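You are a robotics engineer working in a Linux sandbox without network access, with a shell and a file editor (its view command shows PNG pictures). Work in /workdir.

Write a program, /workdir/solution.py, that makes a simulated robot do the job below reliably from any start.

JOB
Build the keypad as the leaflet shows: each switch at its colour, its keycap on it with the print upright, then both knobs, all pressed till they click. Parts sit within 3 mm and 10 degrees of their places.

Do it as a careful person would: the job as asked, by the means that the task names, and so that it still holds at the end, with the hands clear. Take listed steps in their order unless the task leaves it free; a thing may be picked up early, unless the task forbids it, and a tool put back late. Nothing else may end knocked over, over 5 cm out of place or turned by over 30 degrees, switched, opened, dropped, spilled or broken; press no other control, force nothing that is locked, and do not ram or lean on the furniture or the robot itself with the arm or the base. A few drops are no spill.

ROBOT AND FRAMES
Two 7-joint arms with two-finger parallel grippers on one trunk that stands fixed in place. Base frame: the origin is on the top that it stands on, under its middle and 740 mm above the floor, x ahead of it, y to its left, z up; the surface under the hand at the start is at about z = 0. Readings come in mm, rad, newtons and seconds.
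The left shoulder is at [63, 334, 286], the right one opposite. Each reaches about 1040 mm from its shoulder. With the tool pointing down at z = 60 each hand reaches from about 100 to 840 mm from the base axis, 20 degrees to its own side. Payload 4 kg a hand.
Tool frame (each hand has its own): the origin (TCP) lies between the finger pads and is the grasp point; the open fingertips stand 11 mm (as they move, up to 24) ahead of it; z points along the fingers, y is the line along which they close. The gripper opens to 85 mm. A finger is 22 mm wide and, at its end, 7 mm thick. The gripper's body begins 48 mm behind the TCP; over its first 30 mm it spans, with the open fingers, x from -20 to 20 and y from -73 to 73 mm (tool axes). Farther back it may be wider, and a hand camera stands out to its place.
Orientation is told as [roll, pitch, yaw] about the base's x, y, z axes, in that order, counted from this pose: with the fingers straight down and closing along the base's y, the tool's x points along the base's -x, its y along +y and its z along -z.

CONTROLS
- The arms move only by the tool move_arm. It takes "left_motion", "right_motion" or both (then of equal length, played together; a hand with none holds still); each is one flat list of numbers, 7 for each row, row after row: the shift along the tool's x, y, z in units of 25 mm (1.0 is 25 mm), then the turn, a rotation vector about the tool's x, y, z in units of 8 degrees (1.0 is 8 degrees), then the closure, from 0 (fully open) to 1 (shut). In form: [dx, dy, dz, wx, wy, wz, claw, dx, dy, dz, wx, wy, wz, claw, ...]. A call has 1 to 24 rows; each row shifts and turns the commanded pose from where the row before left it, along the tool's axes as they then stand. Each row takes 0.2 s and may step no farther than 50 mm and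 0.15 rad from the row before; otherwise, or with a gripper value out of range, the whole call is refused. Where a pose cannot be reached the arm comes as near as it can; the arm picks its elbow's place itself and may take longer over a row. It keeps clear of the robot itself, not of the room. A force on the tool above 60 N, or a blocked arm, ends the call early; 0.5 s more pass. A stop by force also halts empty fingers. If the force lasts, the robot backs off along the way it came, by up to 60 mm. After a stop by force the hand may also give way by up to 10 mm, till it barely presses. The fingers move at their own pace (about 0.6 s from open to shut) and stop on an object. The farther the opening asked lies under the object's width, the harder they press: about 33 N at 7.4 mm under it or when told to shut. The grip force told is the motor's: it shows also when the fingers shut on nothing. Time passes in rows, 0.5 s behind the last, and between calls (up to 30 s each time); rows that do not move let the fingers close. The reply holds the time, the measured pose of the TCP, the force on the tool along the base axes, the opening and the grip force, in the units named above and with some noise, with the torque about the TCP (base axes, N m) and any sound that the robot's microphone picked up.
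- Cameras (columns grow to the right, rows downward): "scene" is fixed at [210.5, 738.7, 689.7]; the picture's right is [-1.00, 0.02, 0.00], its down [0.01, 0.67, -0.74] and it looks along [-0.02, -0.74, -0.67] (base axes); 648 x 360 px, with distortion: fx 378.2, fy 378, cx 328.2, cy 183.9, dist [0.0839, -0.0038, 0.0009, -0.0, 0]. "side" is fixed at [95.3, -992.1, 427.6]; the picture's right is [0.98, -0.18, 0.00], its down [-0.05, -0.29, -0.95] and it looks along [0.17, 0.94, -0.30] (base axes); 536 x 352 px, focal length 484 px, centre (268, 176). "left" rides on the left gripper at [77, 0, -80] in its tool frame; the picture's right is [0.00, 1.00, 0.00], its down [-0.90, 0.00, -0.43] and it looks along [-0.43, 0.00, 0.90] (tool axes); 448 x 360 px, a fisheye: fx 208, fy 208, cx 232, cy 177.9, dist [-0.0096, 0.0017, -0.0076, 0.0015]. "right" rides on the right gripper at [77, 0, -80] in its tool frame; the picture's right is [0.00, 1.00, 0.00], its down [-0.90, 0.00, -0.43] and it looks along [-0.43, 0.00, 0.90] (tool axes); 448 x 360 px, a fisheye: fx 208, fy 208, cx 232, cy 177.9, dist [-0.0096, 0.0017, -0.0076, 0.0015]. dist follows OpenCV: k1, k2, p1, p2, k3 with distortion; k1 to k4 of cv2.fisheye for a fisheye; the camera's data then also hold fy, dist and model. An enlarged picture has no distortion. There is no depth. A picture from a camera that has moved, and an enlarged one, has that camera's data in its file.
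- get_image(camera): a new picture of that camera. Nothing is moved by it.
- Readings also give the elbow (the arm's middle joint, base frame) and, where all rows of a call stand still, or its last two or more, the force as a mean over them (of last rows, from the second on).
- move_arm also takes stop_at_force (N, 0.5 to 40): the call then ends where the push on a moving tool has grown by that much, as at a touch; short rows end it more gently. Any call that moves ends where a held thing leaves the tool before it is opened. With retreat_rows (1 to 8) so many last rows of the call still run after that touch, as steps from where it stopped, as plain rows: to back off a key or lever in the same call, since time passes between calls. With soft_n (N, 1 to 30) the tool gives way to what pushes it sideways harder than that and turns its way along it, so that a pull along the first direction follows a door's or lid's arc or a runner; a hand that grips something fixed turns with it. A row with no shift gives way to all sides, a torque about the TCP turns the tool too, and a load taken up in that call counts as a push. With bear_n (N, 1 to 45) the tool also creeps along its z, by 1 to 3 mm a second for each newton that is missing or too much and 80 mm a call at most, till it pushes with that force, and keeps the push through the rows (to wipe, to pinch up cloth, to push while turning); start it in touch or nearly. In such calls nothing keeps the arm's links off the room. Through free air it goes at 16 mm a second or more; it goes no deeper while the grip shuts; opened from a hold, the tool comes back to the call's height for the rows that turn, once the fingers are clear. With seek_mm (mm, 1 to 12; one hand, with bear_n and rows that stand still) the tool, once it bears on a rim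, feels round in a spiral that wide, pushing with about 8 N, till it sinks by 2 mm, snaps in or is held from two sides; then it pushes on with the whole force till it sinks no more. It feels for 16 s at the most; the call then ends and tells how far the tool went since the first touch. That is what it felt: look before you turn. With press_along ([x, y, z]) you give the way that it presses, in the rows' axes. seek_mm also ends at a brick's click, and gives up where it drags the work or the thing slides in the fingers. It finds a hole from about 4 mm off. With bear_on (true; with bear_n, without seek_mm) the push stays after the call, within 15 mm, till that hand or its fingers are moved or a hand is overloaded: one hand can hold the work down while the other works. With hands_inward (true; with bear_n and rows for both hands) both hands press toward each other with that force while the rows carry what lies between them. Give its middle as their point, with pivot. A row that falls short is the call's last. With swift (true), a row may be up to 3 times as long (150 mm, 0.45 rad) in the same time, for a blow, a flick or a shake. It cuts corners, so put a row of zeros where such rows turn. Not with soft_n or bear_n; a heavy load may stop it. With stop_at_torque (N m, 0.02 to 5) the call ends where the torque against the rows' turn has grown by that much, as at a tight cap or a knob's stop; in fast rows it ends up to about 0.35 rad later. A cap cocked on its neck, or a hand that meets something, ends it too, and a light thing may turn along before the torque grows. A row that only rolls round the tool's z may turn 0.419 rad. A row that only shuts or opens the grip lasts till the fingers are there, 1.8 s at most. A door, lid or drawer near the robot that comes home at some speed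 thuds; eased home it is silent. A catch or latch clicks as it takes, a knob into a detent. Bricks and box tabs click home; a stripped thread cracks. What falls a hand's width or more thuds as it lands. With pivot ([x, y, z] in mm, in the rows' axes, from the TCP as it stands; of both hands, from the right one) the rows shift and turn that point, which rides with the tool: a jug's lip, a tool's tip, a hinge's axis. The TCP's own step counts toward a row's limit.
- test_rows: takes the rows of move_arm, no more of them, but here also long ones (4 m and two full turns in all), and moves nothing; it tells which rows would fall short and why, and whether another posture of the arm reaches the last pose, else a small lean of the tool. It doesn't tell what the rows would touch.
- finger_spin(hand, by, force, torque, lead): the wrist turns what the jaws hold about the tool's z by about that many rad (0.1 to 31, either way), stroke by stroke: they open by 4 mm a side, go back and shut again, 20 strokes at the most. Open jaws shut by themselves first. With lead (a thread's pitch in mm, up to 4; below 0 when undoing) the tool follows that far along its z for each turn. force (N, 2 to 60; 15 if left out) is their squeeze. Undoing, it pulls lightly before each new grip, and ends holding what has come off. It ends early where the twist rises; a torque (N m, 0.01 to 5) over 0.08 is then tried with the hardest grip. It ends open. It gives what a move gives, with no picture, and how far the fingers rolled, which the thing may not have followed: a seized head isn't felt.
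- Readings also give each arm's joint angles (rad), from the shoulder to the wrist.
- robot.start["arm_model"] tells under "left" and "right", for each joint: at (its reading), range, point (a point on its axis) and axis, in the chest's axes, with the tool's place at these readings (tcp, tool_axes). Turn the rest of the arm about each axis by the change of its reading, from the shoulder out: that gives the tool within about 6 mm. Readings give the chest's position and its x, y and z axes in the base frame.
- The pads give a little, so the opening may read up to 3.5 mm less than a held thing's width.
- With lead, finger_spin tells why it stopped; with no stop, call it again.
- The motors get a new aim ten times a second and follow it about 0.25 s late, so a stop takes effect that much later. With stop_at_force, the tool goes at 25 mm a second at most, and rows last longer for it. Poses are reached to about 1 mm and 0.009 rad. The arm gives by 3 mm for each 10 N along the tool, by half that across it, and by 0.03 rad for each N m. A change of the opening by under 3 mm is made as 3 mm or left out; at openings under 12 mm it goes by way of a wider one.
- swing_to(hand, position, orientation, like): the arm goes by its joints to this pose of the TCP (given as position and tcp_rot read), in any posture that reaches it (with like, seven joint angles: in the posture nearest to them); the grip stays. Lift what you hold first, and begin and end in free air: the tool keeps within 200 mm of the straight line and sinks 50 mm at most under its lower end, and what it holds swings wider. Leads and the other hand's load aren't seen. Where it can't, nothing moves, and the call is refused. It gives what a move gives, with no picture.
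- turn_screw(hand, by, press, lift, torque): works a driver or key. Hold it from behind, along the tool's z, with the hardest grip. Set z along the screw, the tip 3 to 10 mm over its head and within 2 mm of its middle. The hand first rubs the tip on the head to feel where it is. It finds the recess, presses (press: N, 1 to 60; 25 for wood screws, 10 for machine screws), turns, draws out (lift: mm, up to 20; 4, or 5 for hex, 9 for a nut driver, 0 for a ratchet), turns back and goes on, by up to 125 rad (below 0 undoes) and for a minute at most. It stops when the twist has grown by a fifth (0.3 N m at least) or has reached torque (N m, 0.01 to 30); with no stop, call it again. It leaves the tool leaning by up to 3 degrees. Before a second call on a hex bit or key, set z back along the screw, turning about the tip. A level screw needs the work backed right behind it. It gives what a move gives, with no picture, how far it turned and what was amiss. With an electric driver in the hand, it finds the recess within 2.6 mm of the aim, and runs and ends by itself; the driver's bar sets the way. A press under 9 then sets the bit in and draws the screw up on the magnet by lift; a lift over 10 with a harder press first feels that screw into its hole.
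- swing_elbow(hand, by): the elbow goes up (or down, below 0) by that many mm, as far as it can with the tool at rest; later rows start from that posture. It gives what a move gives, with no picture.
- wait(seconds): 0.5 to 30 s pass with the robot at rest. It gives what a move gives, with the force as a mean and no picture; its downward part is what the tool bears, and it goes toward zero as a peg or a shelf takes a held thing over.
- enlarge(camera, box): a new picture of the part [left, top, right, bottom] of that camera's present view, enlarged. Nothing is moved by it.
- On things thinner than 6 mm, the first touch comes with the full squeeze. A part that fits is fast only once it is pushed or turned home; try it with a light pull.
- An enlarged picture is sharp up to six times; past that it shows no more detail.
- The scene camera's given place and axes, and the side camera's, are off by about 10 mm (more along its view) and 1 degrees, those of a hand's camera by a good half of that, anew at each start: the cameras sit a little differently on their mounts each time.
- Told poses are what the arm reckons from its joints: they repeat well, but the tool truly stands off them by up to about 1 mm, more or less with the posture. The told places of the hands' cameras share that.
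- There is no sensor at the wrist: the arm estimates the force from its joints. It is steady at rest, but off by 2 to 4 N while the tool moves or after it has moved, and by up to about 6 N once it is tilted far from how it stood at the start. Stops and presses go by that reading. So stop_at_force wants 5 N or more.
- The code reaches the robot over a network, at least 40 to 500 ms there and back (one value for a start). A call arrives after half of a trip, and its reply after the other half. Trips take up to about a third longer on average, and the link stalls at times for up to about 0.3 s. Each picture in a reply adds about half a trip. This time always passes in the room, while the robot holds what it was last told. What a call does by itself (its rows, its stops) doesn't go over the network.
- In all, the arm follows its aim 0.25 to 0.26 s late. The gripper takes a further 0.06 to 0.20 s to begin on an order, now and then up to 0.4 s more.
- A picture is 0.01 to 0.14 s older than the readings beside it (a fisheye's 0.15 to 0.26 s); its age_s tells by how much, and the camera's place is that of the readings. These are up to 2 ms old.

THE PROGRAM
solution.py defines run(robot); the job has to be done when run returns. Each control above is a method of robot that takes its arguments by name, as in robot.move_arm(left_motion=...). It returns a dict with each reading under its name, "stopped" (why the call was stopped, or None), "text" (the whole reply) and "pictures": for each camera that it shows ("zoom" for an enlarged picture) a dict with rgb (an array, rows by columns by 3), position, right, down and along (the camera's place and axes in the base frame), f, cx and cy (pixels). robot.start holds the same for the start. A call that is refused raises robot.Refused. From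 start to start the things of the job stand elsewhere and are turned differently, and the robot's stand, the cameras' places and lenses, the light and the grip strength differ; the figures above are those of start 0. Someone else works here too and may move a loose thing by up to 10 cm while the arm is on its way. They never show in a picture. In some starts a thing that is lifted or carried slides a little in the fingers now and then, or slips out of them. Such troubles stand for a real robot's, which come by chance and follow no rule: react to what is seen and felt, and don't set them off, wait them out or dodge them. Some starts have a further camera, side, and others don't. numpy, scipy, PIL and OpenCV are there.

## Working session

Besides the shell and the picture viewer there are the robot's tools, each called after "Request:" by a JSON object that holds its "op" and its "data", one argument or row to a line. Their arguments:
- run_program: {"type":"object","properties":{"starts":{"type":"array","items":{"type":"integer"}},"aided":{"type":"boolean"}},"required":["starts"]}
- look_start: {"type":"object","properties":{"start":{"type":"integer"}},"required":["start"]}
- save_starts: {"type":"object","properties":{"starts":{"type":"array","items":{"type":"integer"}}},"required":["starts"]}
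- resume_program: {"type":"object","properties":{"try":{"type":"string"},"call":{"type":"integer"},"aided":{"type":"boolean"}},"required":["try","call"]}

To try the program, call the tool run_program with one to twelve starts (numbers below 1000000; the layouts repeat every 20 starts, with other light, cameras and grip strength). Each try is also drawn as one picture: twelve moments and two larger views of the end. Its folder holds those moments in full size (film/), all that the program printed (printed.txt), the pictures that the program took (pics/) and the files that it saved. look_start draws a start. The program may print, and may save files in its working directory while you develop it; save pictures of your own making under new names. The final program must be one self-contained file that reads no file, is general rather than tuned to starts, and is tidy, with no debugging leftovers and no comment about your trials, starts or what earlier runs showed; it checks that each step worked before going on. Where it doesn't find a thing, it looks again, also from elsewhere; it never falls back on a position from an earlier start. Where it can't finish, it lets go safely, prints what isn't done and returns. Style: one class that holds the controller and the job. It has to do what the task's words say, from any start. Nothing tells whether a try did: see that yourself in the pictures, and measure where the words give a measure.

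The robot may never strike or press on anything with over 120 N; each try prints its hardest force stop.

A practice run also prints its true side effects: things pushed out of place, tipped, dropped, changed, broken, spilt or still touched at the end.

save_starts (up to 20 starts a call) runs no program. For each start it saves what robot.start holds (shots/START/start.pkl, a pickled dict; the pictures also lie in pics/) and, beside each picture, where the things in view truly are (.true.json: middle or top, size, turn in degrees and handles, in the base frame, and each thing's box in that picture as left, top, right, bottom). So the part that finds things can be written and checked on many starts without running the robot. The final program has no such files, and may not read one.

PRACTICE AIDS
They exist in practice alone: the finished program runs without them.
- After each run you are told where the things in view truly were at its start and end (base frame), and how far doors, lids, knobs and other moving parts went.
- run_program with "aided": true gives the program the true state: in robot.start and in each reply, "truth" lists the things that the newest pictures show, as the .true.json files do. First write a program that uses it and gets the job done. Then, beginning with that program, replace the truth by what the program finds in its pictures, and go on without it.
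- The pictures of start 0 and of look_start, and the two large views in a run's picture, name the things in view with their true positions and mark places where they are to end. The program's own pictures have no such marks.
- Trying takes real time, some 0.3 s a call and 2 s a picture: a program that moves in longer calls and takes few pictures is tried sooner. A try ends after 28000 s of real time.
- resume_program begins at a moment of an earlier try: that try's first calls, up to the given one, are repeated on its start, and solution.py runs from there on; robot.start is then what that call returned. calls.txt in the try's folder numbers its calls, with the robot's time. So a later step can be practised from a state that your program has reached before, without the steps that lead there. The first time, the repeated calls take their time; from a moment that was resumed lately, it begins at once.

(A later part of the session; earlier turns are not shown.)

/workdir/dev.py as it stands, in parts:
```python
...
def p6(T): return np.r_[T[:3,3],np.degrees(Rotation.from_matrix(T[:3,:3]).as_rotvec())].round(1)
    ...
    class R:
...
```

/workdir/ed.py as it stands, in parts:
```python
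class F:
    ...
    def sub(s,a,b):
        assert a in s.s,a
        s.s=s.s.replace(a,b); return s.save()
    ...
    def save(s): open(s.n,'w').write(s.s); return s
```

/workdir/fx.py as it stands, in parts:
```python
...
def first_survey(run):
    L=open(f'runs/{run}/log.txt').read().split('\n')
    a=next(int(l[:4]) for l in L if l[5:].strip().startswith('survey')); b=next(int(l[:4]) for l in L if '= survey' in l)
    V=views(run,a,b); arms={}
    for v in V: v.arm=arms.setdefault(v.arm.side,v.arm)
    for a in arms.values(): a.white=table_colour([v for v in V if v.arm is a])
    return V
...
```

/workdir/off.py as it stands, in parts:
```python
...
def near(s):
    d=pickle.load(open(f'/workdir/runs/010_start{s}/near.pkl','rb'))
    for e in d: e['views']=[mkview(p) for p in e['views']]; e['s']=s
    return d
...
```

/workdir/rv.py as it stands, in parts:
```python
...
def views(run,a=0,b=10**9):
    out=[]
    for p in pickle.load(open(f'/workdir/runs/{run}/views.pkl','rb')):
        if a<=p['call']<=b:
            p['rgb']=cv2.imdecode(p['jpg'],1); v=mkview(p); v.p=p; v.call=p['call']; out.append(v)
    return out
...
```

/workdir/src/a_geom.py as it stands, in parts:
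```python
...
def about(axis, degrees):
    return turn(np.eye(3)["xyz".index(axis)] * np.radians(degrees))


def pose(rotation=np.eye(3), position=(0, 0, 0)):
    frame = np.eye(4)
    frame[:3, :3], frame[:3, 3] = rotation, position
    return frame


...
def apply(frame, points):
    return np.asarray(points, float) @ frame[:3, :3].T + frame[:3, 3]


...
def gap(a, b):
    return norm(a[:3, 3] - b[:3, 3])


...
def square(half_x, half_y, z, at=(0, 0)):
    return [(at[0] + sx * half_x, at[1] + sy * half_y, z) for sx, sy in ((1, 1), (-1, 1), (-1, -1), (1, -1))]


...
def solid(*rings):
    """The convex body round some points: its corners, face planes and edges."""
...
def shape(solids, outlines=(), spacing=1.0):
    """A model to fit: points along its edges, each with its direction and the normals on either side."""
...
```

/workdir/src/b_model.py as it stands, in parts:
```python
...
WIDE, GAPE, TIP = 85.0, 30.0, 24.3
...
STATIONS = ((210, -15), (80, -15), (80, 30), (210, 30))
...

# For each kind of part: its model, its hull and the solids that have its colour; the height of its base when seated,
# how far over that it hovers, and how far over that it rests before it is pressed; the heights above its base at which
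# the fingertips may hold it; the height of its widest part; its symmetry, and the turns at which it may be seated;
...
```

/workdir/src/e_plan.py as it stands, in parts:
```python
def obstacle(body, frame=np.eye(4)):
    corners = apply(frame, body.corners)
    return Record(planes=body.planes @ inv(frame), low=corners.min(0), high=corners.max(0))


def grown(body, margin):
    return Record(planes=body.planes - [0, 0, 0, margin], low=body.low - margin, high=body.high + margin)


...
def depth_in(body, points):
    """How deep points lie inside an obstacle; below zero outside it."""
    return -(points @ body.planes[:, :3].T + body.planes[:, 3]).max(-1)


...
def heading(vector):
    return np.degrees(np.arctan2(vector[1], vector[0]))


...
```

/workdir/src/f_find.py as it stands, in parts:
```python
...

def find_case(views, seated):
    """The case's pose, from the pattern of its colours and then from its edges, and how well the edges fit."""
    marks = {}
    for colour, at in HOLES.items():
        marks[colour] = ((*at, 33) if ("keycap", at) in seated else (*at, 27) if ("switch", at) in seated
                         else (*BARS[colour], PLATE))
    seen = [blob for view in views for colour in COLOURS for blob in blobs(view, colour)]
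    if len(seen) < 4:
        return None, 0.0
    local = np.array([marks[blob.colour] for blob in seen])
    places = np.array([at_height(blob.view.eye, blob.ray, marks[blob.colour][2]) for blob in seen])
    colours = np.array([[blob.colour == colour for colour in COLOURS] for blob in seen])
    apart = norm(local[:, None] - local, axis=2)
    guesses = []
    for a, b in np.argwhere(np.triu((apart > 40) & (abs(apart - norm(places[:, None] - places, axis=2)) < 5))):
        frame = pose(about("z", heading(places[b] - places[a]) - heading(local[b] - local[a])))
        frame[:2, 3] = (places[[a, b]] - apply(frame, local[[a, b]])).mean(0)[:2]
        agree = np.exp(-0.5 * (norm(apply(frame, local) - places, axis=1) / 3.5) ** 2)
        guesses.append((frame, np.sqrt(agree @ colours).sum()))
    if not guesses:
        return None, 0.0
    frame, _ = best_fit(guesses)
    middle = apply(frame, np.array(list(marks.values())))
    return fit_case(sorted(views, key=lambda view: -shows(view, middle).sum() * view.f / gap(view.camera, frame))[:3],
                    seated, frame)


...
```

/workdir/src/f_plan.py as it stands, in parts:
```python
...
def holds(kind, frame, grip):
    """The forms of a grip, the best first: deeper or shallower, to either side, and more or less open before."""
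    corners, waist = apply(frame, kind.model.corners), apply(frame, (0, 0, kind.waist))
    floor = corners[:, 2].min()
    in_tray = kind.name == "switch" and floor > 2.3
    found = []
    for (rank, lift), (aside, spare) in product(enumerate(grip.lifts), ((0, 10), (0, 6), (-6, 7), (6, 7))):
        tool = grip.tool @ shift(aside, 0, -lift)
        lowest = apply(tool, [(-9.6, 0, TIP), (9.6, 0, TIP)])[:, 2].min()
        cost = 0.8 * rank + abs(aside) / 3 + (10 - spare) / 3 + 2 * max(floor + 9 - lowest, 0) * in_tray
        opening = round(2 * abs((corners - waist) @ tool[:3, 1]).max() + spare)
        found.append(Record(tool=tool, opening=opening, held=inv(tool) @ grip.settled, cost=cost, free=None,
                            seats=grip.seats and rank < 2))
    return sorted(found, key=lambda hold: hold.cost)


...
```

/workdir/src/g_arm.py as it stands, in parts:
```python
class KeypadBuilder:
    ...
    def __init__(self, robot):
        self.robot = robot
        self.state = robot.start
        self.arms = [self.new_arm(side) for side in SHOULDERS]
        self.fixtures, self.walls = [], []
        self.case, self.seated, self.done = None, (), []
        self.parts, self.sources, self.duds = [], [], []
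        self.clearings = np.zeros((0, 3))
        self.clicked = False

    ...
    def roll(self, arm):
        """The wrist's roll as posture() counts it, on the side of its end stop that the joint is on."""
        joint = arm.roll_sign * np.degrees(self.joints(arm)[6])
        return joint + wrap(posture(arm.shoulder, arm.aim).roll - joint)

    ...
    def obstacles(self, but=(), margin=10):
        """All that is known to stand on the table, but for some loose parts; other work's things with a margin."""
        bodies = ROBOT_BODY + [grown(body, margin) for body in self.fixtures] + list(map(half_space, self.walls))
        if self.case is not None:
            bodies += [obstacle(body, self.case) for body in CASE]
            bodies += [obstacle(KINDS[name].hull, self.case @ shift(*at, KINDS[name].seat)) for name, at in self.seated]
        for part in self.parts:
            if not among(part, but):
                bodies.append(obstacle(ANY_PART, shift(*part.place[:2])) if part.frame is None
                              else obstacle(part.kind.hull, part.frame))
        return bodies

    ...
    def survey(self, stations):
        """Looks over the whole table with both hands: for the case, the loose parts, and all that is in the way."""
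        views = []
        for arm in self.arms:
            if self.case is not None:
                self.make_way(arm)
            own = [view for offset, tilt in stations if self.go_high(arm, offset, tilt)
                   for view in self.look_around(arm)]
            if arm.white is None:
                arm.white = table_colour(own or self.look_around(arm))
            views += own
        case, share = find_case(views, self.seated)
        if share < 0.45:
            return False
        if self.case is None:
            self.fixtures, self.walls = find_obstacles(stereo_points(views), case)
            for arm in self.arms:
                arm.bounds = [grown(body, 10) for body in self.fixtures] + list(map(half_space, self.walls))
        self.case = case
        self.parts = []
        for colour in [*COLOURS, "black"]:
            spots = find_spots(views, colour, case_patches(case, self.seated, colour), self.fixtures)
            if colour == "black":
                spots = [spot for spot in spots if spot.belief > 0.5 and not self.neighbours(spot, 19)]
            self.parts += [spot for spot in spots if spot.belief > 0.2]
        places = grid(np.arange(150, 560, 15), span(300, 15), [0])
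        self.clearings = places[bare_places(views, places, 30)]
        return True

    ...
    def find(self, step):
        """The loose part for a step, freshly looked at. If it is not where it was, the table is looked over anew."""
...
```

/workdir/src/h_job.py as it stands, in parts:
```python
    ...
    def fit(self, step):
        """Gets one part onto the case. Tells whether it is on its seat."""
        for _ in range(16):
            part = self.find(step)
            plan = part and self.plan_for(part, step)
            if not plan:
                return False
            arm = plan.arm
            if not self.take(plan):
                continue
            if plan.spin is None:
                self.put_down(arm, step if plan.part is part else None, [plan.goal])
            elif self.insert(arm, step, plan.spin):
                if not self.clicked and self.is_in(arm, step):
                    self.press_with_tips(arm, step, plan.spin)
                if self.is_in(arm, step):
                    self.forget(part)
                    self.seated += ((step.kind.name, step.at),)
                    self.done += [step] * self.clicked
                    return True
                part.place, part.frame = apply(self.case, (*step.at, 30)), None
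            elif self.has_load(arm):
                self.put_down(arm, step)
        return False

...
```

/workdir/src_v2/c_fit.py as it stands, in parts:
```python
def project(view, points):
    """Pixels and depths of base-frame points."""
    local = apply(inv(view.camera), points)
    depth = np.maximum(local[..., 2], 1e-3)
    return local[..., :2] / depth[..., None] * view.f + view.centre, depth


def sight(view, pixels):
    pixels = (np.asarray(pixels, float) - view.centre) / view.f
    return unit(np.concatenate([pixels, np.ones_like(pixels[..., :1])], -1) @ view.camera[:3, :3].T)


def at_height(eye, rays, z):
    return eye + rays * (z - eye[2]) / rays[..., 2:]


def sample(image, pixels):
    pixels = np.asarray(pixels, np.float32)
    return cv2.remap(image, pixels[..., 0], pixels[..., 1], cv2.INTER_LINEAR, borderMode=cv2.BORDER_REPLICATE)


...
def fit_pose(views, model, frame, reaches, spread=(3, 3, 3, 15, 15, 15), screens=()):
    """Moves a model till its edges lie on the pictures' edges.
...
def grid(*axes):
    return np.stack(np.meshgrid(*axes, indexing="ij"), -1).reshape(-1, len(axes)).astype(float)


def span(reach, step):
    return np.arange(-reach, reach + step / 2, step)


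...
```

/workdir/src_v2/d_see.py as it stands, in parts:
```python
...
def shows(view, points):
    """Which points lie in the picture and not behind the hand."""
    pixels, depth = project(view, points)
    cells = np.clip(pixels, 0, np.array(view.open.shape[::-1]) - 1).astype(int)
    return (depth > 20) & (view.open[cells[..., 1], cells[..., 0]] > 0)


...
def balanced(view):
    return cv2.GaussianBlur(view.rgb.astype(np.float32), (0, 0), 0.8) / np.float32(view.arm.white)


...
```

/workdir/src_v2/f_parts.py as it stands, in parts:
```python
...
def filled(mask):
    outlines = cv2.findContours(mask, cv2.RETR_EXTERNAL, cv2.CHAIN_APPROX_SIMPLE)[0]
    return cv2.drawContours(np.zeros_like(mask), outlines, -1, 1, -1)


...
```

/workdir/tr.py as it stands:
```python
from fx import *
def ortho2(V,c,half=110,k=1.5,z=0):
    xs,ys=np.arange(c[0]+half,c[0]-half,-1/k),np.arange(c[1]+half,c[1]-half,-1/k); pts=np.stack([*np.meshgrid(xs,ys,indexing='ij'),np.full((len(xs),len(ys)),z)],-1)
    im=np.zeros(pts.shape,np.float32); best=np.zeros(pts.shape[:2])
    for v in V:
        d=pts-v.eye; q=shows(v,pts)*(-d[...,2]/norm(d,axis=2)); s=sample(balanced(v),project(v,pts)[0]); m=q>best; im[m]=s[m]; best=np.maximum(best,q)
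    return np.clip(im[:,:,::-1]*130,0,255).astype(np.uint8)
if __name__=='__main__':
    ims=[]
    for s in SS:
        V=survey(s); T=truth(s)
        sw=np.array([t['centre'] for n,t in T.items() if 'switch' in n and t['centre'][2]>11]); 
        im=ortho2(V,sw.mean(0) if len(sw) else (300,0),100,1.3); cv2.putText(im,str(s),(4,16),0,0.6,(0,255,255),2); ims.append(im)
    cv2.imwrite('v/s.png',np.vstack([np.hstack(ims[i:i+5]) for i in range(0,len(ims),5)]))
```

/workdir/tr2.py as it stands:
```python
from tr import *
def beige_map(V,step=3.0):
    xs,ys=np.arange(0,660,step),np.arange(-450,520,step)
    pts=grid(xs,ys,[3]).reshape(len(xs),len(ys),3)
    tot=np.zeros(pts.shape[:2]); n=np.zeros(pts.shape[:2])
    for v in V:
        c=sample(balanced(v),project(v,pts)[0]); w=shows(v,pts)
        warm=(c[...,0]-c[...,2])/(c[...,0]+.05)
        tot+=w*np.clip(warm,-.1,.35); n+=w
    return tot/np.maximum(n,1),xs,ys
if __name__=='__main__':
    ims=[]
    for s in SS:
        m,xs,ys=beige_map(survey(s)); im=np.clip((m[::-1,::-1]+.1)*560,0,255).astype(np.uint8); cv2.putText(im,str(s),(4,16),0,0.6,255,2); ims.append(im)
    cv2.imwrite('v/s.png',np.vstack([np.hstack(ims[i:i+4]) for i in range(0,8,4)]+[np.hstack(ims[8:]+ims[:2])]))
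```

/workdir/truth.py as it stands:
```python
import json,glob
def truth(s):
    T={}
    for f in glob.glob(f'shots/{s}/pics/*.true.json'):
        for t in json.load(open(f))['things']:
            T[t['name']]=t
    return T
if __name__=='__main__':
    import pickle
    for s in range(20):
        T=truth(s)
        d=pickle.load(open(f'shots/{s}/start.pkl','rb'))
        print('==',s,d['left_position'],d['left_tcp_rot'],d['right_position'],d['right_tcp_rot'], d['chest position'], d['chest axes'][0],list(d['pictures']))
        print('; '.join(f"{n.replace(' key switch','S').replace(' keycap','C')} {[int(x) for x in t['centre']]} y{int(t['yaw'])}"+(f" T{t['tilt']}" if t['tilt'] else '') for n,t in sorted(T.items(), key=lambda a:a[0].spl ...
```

View /workdir/v/s.png

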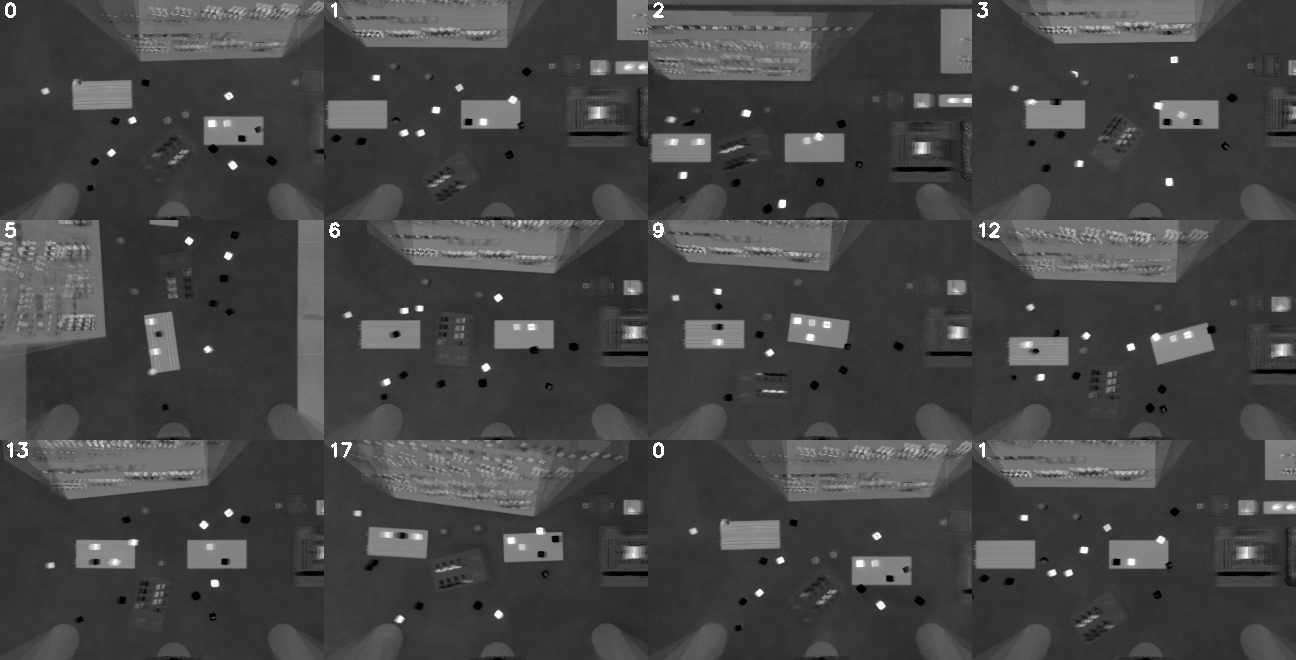

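```bash
cd /workdir && cat > tr3.py <<'P'
from tr2 import *
def rough(V):
    places = grid(np.arange(0, 850, 3), span(600, 3), [3]).reshape(-1, 401, 3)
    warm, watchers = 0, 1e-6
    for view in V:
        red, _, blue = cv2.split(sample(balanced(view), project(view, places)[0]))
        seen = shows(view, places)
        warm, watchers = warm + seen * (red - blue > 0.08 * red), watchers + seen
    mask = cv2.morphologyEx(np.uint8(warm > 0.5 * watchers), cv2.MORPH_OPEN, np.ones((3, 3)))
    count, labels = cv2.connectedComponents(filled(mask))
    out=[]
    for label in range(1,count):
        p=places[labels==label]
        if len(p)>500:
            _,s,axes=np.linalg.svd(p-p.mean(0),full_matrices=False); size=s[:2]*np.sqrt(12/len(p))
            out.append((pose(about('z',heading(axes[0])),p.mean(0)*[1,1,0]),size))
    return out
if __name__=='__main__':
    V=first_survey('015_start12'); R=rough(V)
    for T,s in R: print(p6(T),s)
    T=[T for T,s in R if T[1,3]>200 and 150<s[0]<200][0]
    vs=[v for v in views('015_start12',95,700) if norm(at_height(v.eye,sight(v,[224,224]),0)[:2]-T[:2,3])<110]
    print(len(vs))
    def sweep(T,ax,rng,other,zs=np.arange(-2,14,.1)):
        ys=np.arange(*rng,.1); tot=np.zeros((len(zs),len(ys)))
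        for v in vs:
            acc=0;n=0
            for x in other:
                g=np.stack([*np.meshgrid(zs,ys,indexing='ij')],-1); pts=np.zeros((*g.shape[:2],3)); pts[...,2]=g[...,0]; pts[...,ax]=g[...,1]; pts[...,1-ax]=x
                P=apply(T,pts); w=shows(v,P); s=sample(v.light,project(v,P)[0]).mean(2)
                d=abs(cv2.Sobel(s,-1,1,0))/(s+.05); acc=acc+np.minimum(d,.5)*w*np.roll(w,3,1)*np.roll(w,-3,1); n=n+w
            tot+=acc/np.maximum(n,4)
        return tot
    best=max(((sweep(T@pose(about('z',a)),1,(-50,50),range(-80,81,10),np.arange(2,10,.5))**4).sum(),a) for a in np.arange(-1.5,1.6,.25)); print(best)
    T=T@pose(about('z',best[1])); np.save('v/trayT.npy',T)
    a=sweep(T,1,(-50,50),range(-80,81,5)); b=np.hstack([sweep(T,0,r,range(-40,41,2)) for r in((-100,-50),(50,100))])
    im=np.vstack([np.uint8(255*np.clip(x/x.max(),0,1))[::-1] for x in (a,b)]); im=cv2.cvtColor(cv2.resize(im,None,fx=1.3,fy=2.6),cv2.COLOR_GRAY2BGR)
    for k in range(2):
        for z in range(0,14,2): cv2.putText(im,str(z),(0,int(k*416+(14-z)*26)+4),0,.4,(0,255,255)); im[int(k*416+(14-z)*26),20::8]=(0,255,255)
    for y in range(0,100,10): im[::6,int(y*13)]=(0,255,0)
    cv2.imwrite('v/s.png',im)
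P
python tr3.py
```

```text
[265.51 320.73   0.     0.     0.    90.03] [177.11  83.79]
[ 287.18 -108.14    0.      0.      0.    -77.33] [177.86  85.9 ]
[ 405.03 -528.11    0.      0.      0.     89.93] [146.75  38.84]
[629.7  150.31   0.     0.     0.    87.44] [641.11 283.64]
[ 584.97 -527.72    0.      0.      0.     -3.  ] [193.48 142.02]
76
(np.float64(10206336.406603582), np.float64(0.0))
```

View /workdir/v/s.png

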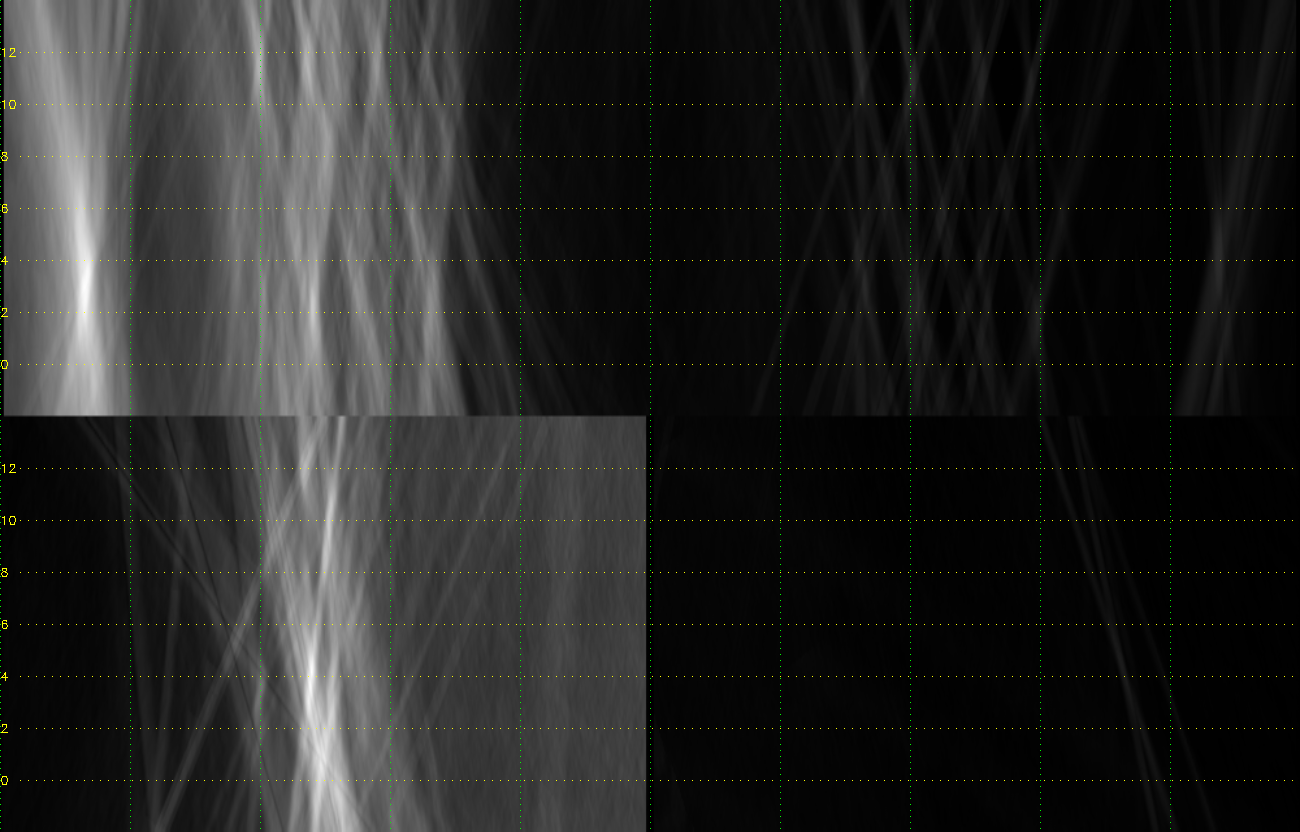

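```bash
cd /workdir && cat > tr4.py <<'P'
from tr3 import *
def ov(v,c,z,half=60,k=2.2):
    xs,ys=np.arange(c[0]+half,c[0]-half,-1/k),np.arange(c[1]+half,c[1]-half,-1/k); pts=np.stack([*np.meshgrid(xs,ys,indexing='ij'),np.full((len(xs),len(ys)),z)],-1)
    im=sample(v.rgb,project(v,pts)[0])*shows(v,pts)[...,None]; im=np.ascontiguousarray(im[:,:,::-1]); im[::22,::3]=255; im[::3,::22]=255
    cv2.putText(im,str(v.call),(4,16),0,0.6,(0,255,255),2); return im
c=np.array([300,250,3.5])
vs=[v for v in views('015_start12',30,720) if shows(v,np.array([[305,238,3.5]]))[0]]
print([v.call for v in vs]); vs=[vs[i] for i in np.linspace(0,len(vs)-1,10).astype(int)]
ims=[ov(v,c,3.5) for v in vs]
cv2.imwrite('v/s.png',np.vstack([np.hstack(ims[i:i+5]) for i in (0,5)]))
P
python tr4.py
```

```text
[35, 41, 43, 65, 73, 136, 215, 348, 351, 357, 371, 374, 377, 380, 389, 399, 402, 412, 420, 423, 439, 442, 447, 456, 459, 475, 478, 481, 484, 489, 504, 507, 512, 524, 576, 607, 623]
```

View /workdir/v/s.png

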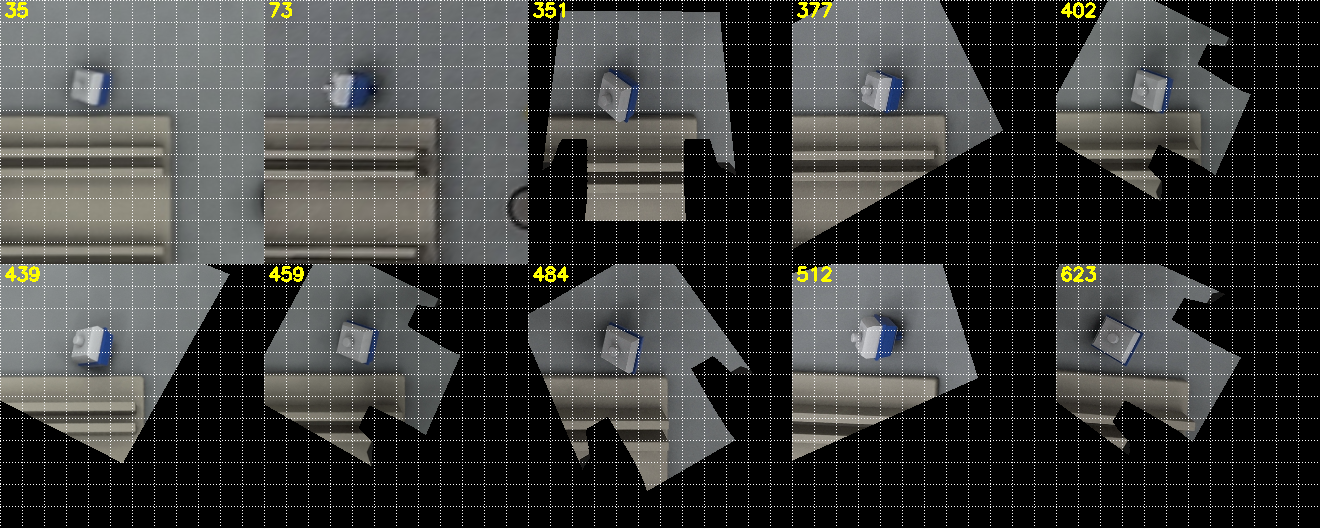

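```bash
cd /workdir && cat > tr5.py <<'P'
from tr3 import *
def holder(L,W,h,a,b,c,d,H,l,rails=True):
    S=[solid(square(L,W,0),square(L,W,h))]
    if rails: S+=[solid(*[square(l,(q-p)/2,z,(0,s*(p+q)/2)) for z in (h,H)]) for s in(-1,1) for p,q in((a,b),(c,d))]
    return shape(S,spacing=3)
data=[]
for s in (2,3,5,12,17):
    V=survey(s); N=[v for e in near(s) for v in e['views']]
    for T,size in rough(V):
        if abs(size[0]-177)<12 and abs(size[1]-85)<8:
            vs=sorted(V,key=lambda v:-shows(v,apply(T,grid(span(88,22),span(42,21),[3]))).sum()*v.f/gap(v.camera,T))[:4]+[v for v in N if norm(at_height(v.eye,sight(v,[224,224]),0)[:2]-T[:2,3])<100]
            g=[88,43,3.5,16.6,20.5,26,29.8,11.5,85]
            r=[fit_pose(vs,holder(*g,rails=k),T,(3,2,1.3,.8,.5),(3,3,.05,.05,.05,2)) for k in (0,1)]
            print(s,len(vs),size,[(p6(f)[[0,1,5]],round(sh,2)) for f,sh in r]); data.append([vs,T])
            def ink(v):
                p=apply(T,grid(span(70,5),[-23,23,0,0],[7])); w=shows(v,p).all(); x=sample(v.light,project(v,p)[0][:,None]).mean((1,2)).reshape(-1,4); return np.median(x[:,:2])/np.median(x[:,2:])
            data[-1].append(min(map(ink,vs[:4]))<.8); print('  ink',[round(ink(v),2) for v in vs[:4]])
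for rails in (True,False):
    g=np.array([88,43,3.5,16.6,20.5,26,29.8,11.5,85]); D=[d for d in data if d[2]==rails]
    for d in D: d[1]=fit_pose(d[0],holder(*g,rails=rails),d[1],(3,2,1.3,.8,.5),(3,3,.05,.05,.05,2))[0]
    def sc(g):
        m=holder(*g,rails=rails); return np.mean([fit_pose(d[0],m,d[1],(.6,),(1,1,.05,.05,.05,1))[1] for d in D])
    b=sc(g)
    for step in (1,.5,.25):
        for i in range(9 if rails else 3):
            for sg in (-1,1):
                while True:
                    h=g.copy(); h[i]+=sg*step; s=sc(h)
                    if s>b: g,b=h,s
                    else: break
        print(rails,g,round(b,3))
P
time python tr5.py
```

```text
2 9 [176.54  84.29] [(array([213.31,  20.31,  90.04]), 0.56), (array([213.89,  20.81,  90.88]), 0.17)]
  ink [np.float32(1.05), np.float32(1.02), np.float32(1.0), np.float32(1.04)]
2 16 [176.77  83.85] [(array([213.25, 420.57,  90.48]), 0.5), (array([213.06, 420.56,  90.39]), 0.51)]
  ink [np.float32(0.31), np.float32(0.35), np.float32(0.36), np.float32(0.43)]
3 12 [179.59  86.77] [(array([ 316.11, -129.55,   90.  ]), 0.5), (array([ 315.65, -129.6 ,   89.67]), 0.18)]
  ink [np.float32(1.0), np.float32(1.0), np.float32(1.01), np.float32(1.0)]
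3 11 [179.5  85.4] [(array([314.  , 269.88,  89.97]), 0.47), (array([313.95, 269.82,  90.09]), 0.45)]
  ink [np.float32(0.31), np.float32(0.37), np.float32(0.33), np.float32(0.32)]
5 12 [177.67  85.69] [(array([291.1 ,  32.83,   8.03]), 0.65), (array([290.51,  34.1 ,   6.71]), 0.44)]
  ink [np.float32(0.32), np.float32(0.31), np.float32(0.76), np.float32(0.87)]
5 12 [168.52  83.  ] [(array([728.26,  20.65,  -8.11]), 0.4), (array([727.71,  20.13,  -8.99]), 0.18)]
  ink [np.float32(1.01), np.float32(1.02), np.float32(1.0), np.float32(1.01)]
12 17 [176.51  83.67] [(array([264.47, 321.03,  89.16]), 0.43), (array([265.22, 321.09,  88.89]), 0.41)]
  ink [np.float32(0.25), np.float32(0.61), np.float32(0.29), np.float32(0.8)]
12 12 [177.79  85.39] [(array([ 286.2 , -110.41,  -76.43]), 0.43), (array([ 286.62, -109.76,  -77.06]), 0.18)]
  ink [np.float32(1.01), np.float32(1.01), np.float32(0.99), np.float32(0.99)]
17 16 [174.4   87.68] [(array([ 336.48, -106.95,  -87.02]), 0.39), (array([ 336.98, -106.9 ,  -86.86]), 0.16)]
  ink [np.float32(1.0), np.float32(1.02), np.float32(1.0), np.float32(1.0)]
17 16 [176.43  84.91] [(array([348.87, 299.44,  85.21]), 0.44), (array([350.58, 299.02,  86.65]), 0.4)]
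  ink [np.float32(0.34), np.float32(0.39), np.float32(0.33), np.float32(0.45)]
True [88.  43.   3.5 16.6 20.5 26.  29.8 11.5 85. ] 0.444
True [88.  43.   3.  17.1 20.5 26.  29.8 11.5 85. ] 0.449
True [87.75 43.    3.25 17.1  20.75 26.25 29.8  11.75 85.  ] 0.454
False [88.  43.   5.5 16.6 20.5 26.  29.8 11.5 85. ] 0.489
False [87.5 43.   6.  16.6 20.5 26.  29.8 11.5 85. ] 0.497
False [87.75 43.    5.75 16.6  20.5  26.   29.8  11.5  85.  ] 0.499
real	0m22.803s
user	0m22.501s
sys	0m0.612s
```

```bash
cd /workdir && python - <<'P'
from truth import truth
import collections
C=collections.Counter()
for s in range(20):
    for n,t in truth(s).items():
        if 'case' not in n: C[(n.split()[-1],round(t['centre'][2],1),t['tilt'],tuple(t['size']))]+=1
for k in sorted(C): print(k,C[k])
P
grep -h "identify" runs/01[1235]*/log.txt | python -c "
import sys,re,collections,numpy as np
from scipy.spatial.transform import Rotation as R
C=collections.defaultdict(list)
for l in sys.stdin:
    m=re.search(r'\((\w+) \[(.*)\] ([\d.]+)',l); v=np.array(m[2].split(),float)
    if float(m[3])>.7 and R.from_rotvec(v[3:],degrees=True).as_matrix()[2,2]>.995: C[m[1],round(v[2])].append(v[2])
for k in sorted(C): print(k,len(C[k]),np.mean(C[k]).round(2))"
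```

```text
('keycap', 5.0, 0, (18.0, 18.0, 10.0)) 83
('keycap', 8.0, 15, (18.0, 18.0, 10.0)) 1
('keycap', 8.0, 18, (18.0, 18.0, 10.0)) 1
('keycap', 8.0, 21, (18.0, 18.0, 10.0)) 1
('keycap', 8.0, 27, (18.0, 18.0, 10.0)) 1
('keycap', 9.0, 25, (18.0, 18.0, 10.0)) 1
('keycap', 9.0, 26, (18.0, 18.0, 10.0)) 1
('keycap', 9.0, 30, (18.0, 18.0, 10.0)) 1
('keycap', 9.0, 33, (18.0, 18.0, 10.0)) 1
('keycap', 10.0, 27, (18.0, 18.0, 10.0)) 1
('keycap', 10.0, 29, (18.0, 18.0, 10.0)) 1
('keycap', 10.0, 38, (18.0, 18.0, 10.0)) 1
('keycap', 11.0, 0, (18.0, 18.0, 10.0)) 46
('switch', 8.0, 59, (16.0, 16.0, 18.0)) 1
('switch', 8.0, 76, (16.0, 16.0, 18.0)) 1
('switch', 8.0, 104, (16.0, 16.0, 18.0)) 3
('switch', 8.0, 138, (16.0, 16.0, 18.0)) 5
('switch', 9.0, 0, (16.0, 16.0, 18.0)) 107
('switch', 12.0, 104, (16.0, 16.0, 18.0)) 4
('switch', 13.0, 0, (16.0, 16.0, 18.0)) 10
('switch', 14.0, 39, (16.0, 16.0, 18.0)) 1
('switch', 18.0, 0, (16.0, 16.0, 18.0)) 28
('keycap', -1) 2 -1.05
('keycap', 0) 34 0.1
('keycap', 1) 33 0.8
('keycap', 2) 2 1.9
('keycap', 6) 14 6.31
('keycap', 7) 18 6.85
('knob', -1) 1 -0.6
('knob', 0) 18 -0.01
('knob', 1) 1 0.9
('switch', -2) 1 -1.6
('switch', -1) 6 -0.97
('switch', 0) 43 0.1
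('switch', 1) 20 0.82
('switch', 2) 1 2.1
('switch', 5) 1 4.7
('switch', 8) 2 8.15
('switch', 9) 7 9.04
('switch', 11) 1 10.8
```

```bash
cd /workdir && cp -r src src_v3
python - <<'P'
from ed import F
F('b_model.py').sub('''
# For each kind of part''','''STRIP = [solid(square(89, 44, -1), square(89, 44, 6))]
TRAY = [solid(square(89, 44, -1), square(89, 44, 4))] + [
    solid(square(86, 7, 0, (0, y)), square(86, 7, 12, (0, y))) for y in (-23.5, 23.5)]

# For each kind of part''')
F('f_find.py').sub('''def find_case(views''','''def has_rails(views, frame):
    """Whether a holder at a pose shows two dark grooves along it."""
    lines = apply(frame, grid(span(70, 5), [-23.5, 0, 23.5], [8])).reshape(-1, 3, 3)
    for view in views:
        whole = shows(view, lines).all(1)
        if whole.sum() > 12:
            left, middle, right = np.percentile(sample(view.light, project(view, lines[whole])[0]).mean(2), 75, axis=0)
            if min(left, right) < 0.6 * middle:
                return True
    return False


def find_holders(views):
    """Convex bodies round the beige trays and strips that parts are laid out on."""
    places = grid(np.arange(0, 850, 2), span(600, 2), [5]).reshape(425, -1, 3)
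    votes = 0
    for view in views:
        red, _, blue = cv2.split(sample(balanced(view), project(view, places)[0]))
        votes = votes + shows(view, places) * np.where((0.6 * red < blue) & (blue < 0.92 * red), 1, -1)
    mask = cv2.morphologyEx(filled(np.uint8(votes > 0)), cv2.MORPH_OPEN, np.ones((5, 5)))
    bodies = []
    for outline in cv2.findContours(mask, cv2.RETR_EXTERNAL, cv2.CHAIN_APPROX_SIMPLE)[0]:
        middle, size, degrees = cv2.minAreaRect(np.float32(places[outline[:, 0, 1], outline[:, 0, 0], :2]))
        if norm(np.sort(size) - (84, 174)) < 14:
            frame = pose(about("z", degrees + 90 * np.argmax(size)), (*middle, 0))
            bodies += [obstacle(body, frame) for body in (TRAY if has_rails(views, frame) else STRIP)]
    return bodies


def find_case(views''')
F('f_plan.py').sub('''    floor = corners[:, 2].min()
    in_tray = kind.name == "switch" and floor > 2.3
''','').sub('''        lowest = apply(tool, [(-9.6, 0, TIP), (9.6, 0, TIP)])[:, 2].min()
''','').sub(' + 2 * max(floor + 9 - lowest, 0) * in_tray','')
F('g_arm.py').sub('self.fixtures, self.walls = [], []','self.fixtures, self.walls, self.holders = [], [], []').sub('''list(map(half_space, self.walls))
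        if self.case is not None:
''','''list(map(half_space, self.walls))
        bodies += [grown(body, min(margin, 0)) for body in self.holders]
        if self.case is not None:
''').sub('''        self.case = case
        self.parts = []
''','''        self.case, self.holders = case, find_holders(views)
        former, self.parts = self.parts, []
''').sub('''        places = grid(np.arange(150''','''        for part, old in product(self.parts, former):
            if part.colour == old.colour and norm(part.place - old.place) < 15:
                part.kind, part.tried, part.landed = old.kind, old.tried, old.landed
        places = grid(np.arange(150''')
F('h_job.py').sub('''        for _ in range(16):
            part = self.find(step)''','''        for attempt in range(1, 17):
            if attempt % 6 == 0:
                self.survey(STATIONS)
            part = self.find(step)''')
P
cat > tr6.py <<'P'
from tr import *
import time
ims=[]
for s in SS:
    V=survey(s); t=time.time(); H=find_holders(V); print(s,len(H),round(time.time()-t,1))
    for b in H:
        if b.high[2]<7:
            c=(b.low+b.high)/2; im=ortho2(V,c,105,1.2,b.high[2]); P=lambda p:(int((c[1]+105-p[1])*1.2),int((c[0]+105-p[0])*1.2))
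            for o in H:
                g=grid(span(105,1)+c[0],span(105,1)+c[1],[2]); g=g[depth_in(o,g)>0]
                if len(g)>2: cv2.polylines(im,[cv2.convexHull(np.array([P(p) for p in g]))],True,(0,0,255),1)
            cv2.putText(im,str(s),(4,16),0,0.6,(0,255,255),2); ims.append(im[:252,:252])
while len(ims)%5: ims.append(ims[0]*0)
cv2.imwrite('v/s.png',np.vstack([np.hstack(ims[i:i+5]) for i in range(0,len(ims),5)]))
P
python tr6.py; cat pl.py
```

```text
0 4 0.9
1 4 0.7
2 4 0.7
3 4 0.7
5 4 0.7
6 4 0.7
9 4 0.7
12 4 0.8
13 4 0.8
17 4 0.8
import sys,pickle,time,os
import numpy as np
import solution as S
from solution import *
from truth import truth
np.set_printoptions(suppress=True,linewidth=200,precision=1)
def scene(run):
    c=f'v/scene_{run}.pkl'
    if not os.path.exists(c):
        import fx
        V=fx.first_survey(run); case,_=fx.find_case(V,()); F,W=fx.find_obstacles(fx.stereo_points(V),case)
        places=grid(np.arange(150,560,15),span(300,15),[0]); pickle.dump((case,F,W,places[fx.bare_places(V,places,30)]),open(c,'wb'))
    return pickle.load(open(c,'rb'))
class Fake:
    class Refused(Exception): pass
def builder(run):
    s=int(run.split('start')[1])%20; r=Fake(); r.start=pickle.load(open(f'shots/{s}/start.pkl','rb')); k=KeypadBuilder(r)
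    k.case,k.fixtures,k.walls,k.clearings=scene(run)
    for a in k.arms: a.bounds=k.fixtures+[half_space(w) for w in k.walls]; a.aim=station(a.shoulder,210,0); a.opening=GAPE
    k.in_reach=lambda arm,path: all(strain(arm,f)<np.inf for f in path)
    k.make_way=lambda arm:None; k.set_grip=lambda a,o:None; k.roll=lambda a:posture(a.shoulder,a.aim).roll
    k.s=s; return k
def solve(k,part,step,quiet=False):
    ev=[]; t=time.process_time()
    for n in range(6):
        p=k.choose(part,step) or k.choose(part,step,True)
        if not p: ev.append('NONE'); break
        e=f"{p.arm.side[0].upper()}{angle(p.hold.tool[:3,2],-UP):.0f}/{p.hold.cost:.0f}"
        if p.spin is not None: ev.append(e+'>in'); break
        f=p.goal@p.held; T=angle(f[:3,2],UP); rest=min(part.kind.rests,key=lambda r:abs(r-T)); pl=apply(f,(0,0,part.kind.waist))*[1,1,0]
        part.frame=come_to_rest(part.kind,f,rest,pl); part.place=apply(part.frame,(0,0,part.kind.waist)); part.landed.append(part.place)
        ev.append(e+f">{angle(p.goal[:3,2],-UP):.0f}s{strain(p.arm,p.goal):.0f}T{T:.0f}")
    return ev,time.process_time()-t
def put(k,step,xy,rest,yaw,spin=0):
    part=new_part(step.colour,None,1); part.kind=step.kind; f=pose(about('z',yaw)@about('y',rest)@about('z',spin))
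    part.frame=grounded(step.kind,f,np.array([*xy,0.]))@f; part.place=apply(part.frame,(0,0,step.kind.waist)); k.parts=[part]
    k.seated=tuple((s.kind.name,s.at) for s in STEPS[:[s is step for s in STEPS].index(True)]); return part
if __name__=='__main__':
    rng=np.random.default_rng(int(sys.argv[1])); N=int(sys.argv[2])
    for run in sys.argv[3:]:
        k=builder(run)
        for i in range(N):
            step=STEPS[rng.integers(18)]; rest=rng.choice(list(step.kind.rests))
            while 1:
                xy=k.case[:2,3]+rng.normal(0,130,2); k.parts=[]
                if xy[0]>-20 and min(-depth_in(b,np.array([[*xy,8]]))[0] for b in k.obstacles())>11: break
            part=put(k,step,xy,rest,rng.uniform(0,360),90*rng.integers(4))
            ev,t=solve(k,part,step); print(run[4:],step.colour,step.kind.name,xy.round(),rest,' '.join(ev),'%.0fs'%t,flush=True)
```

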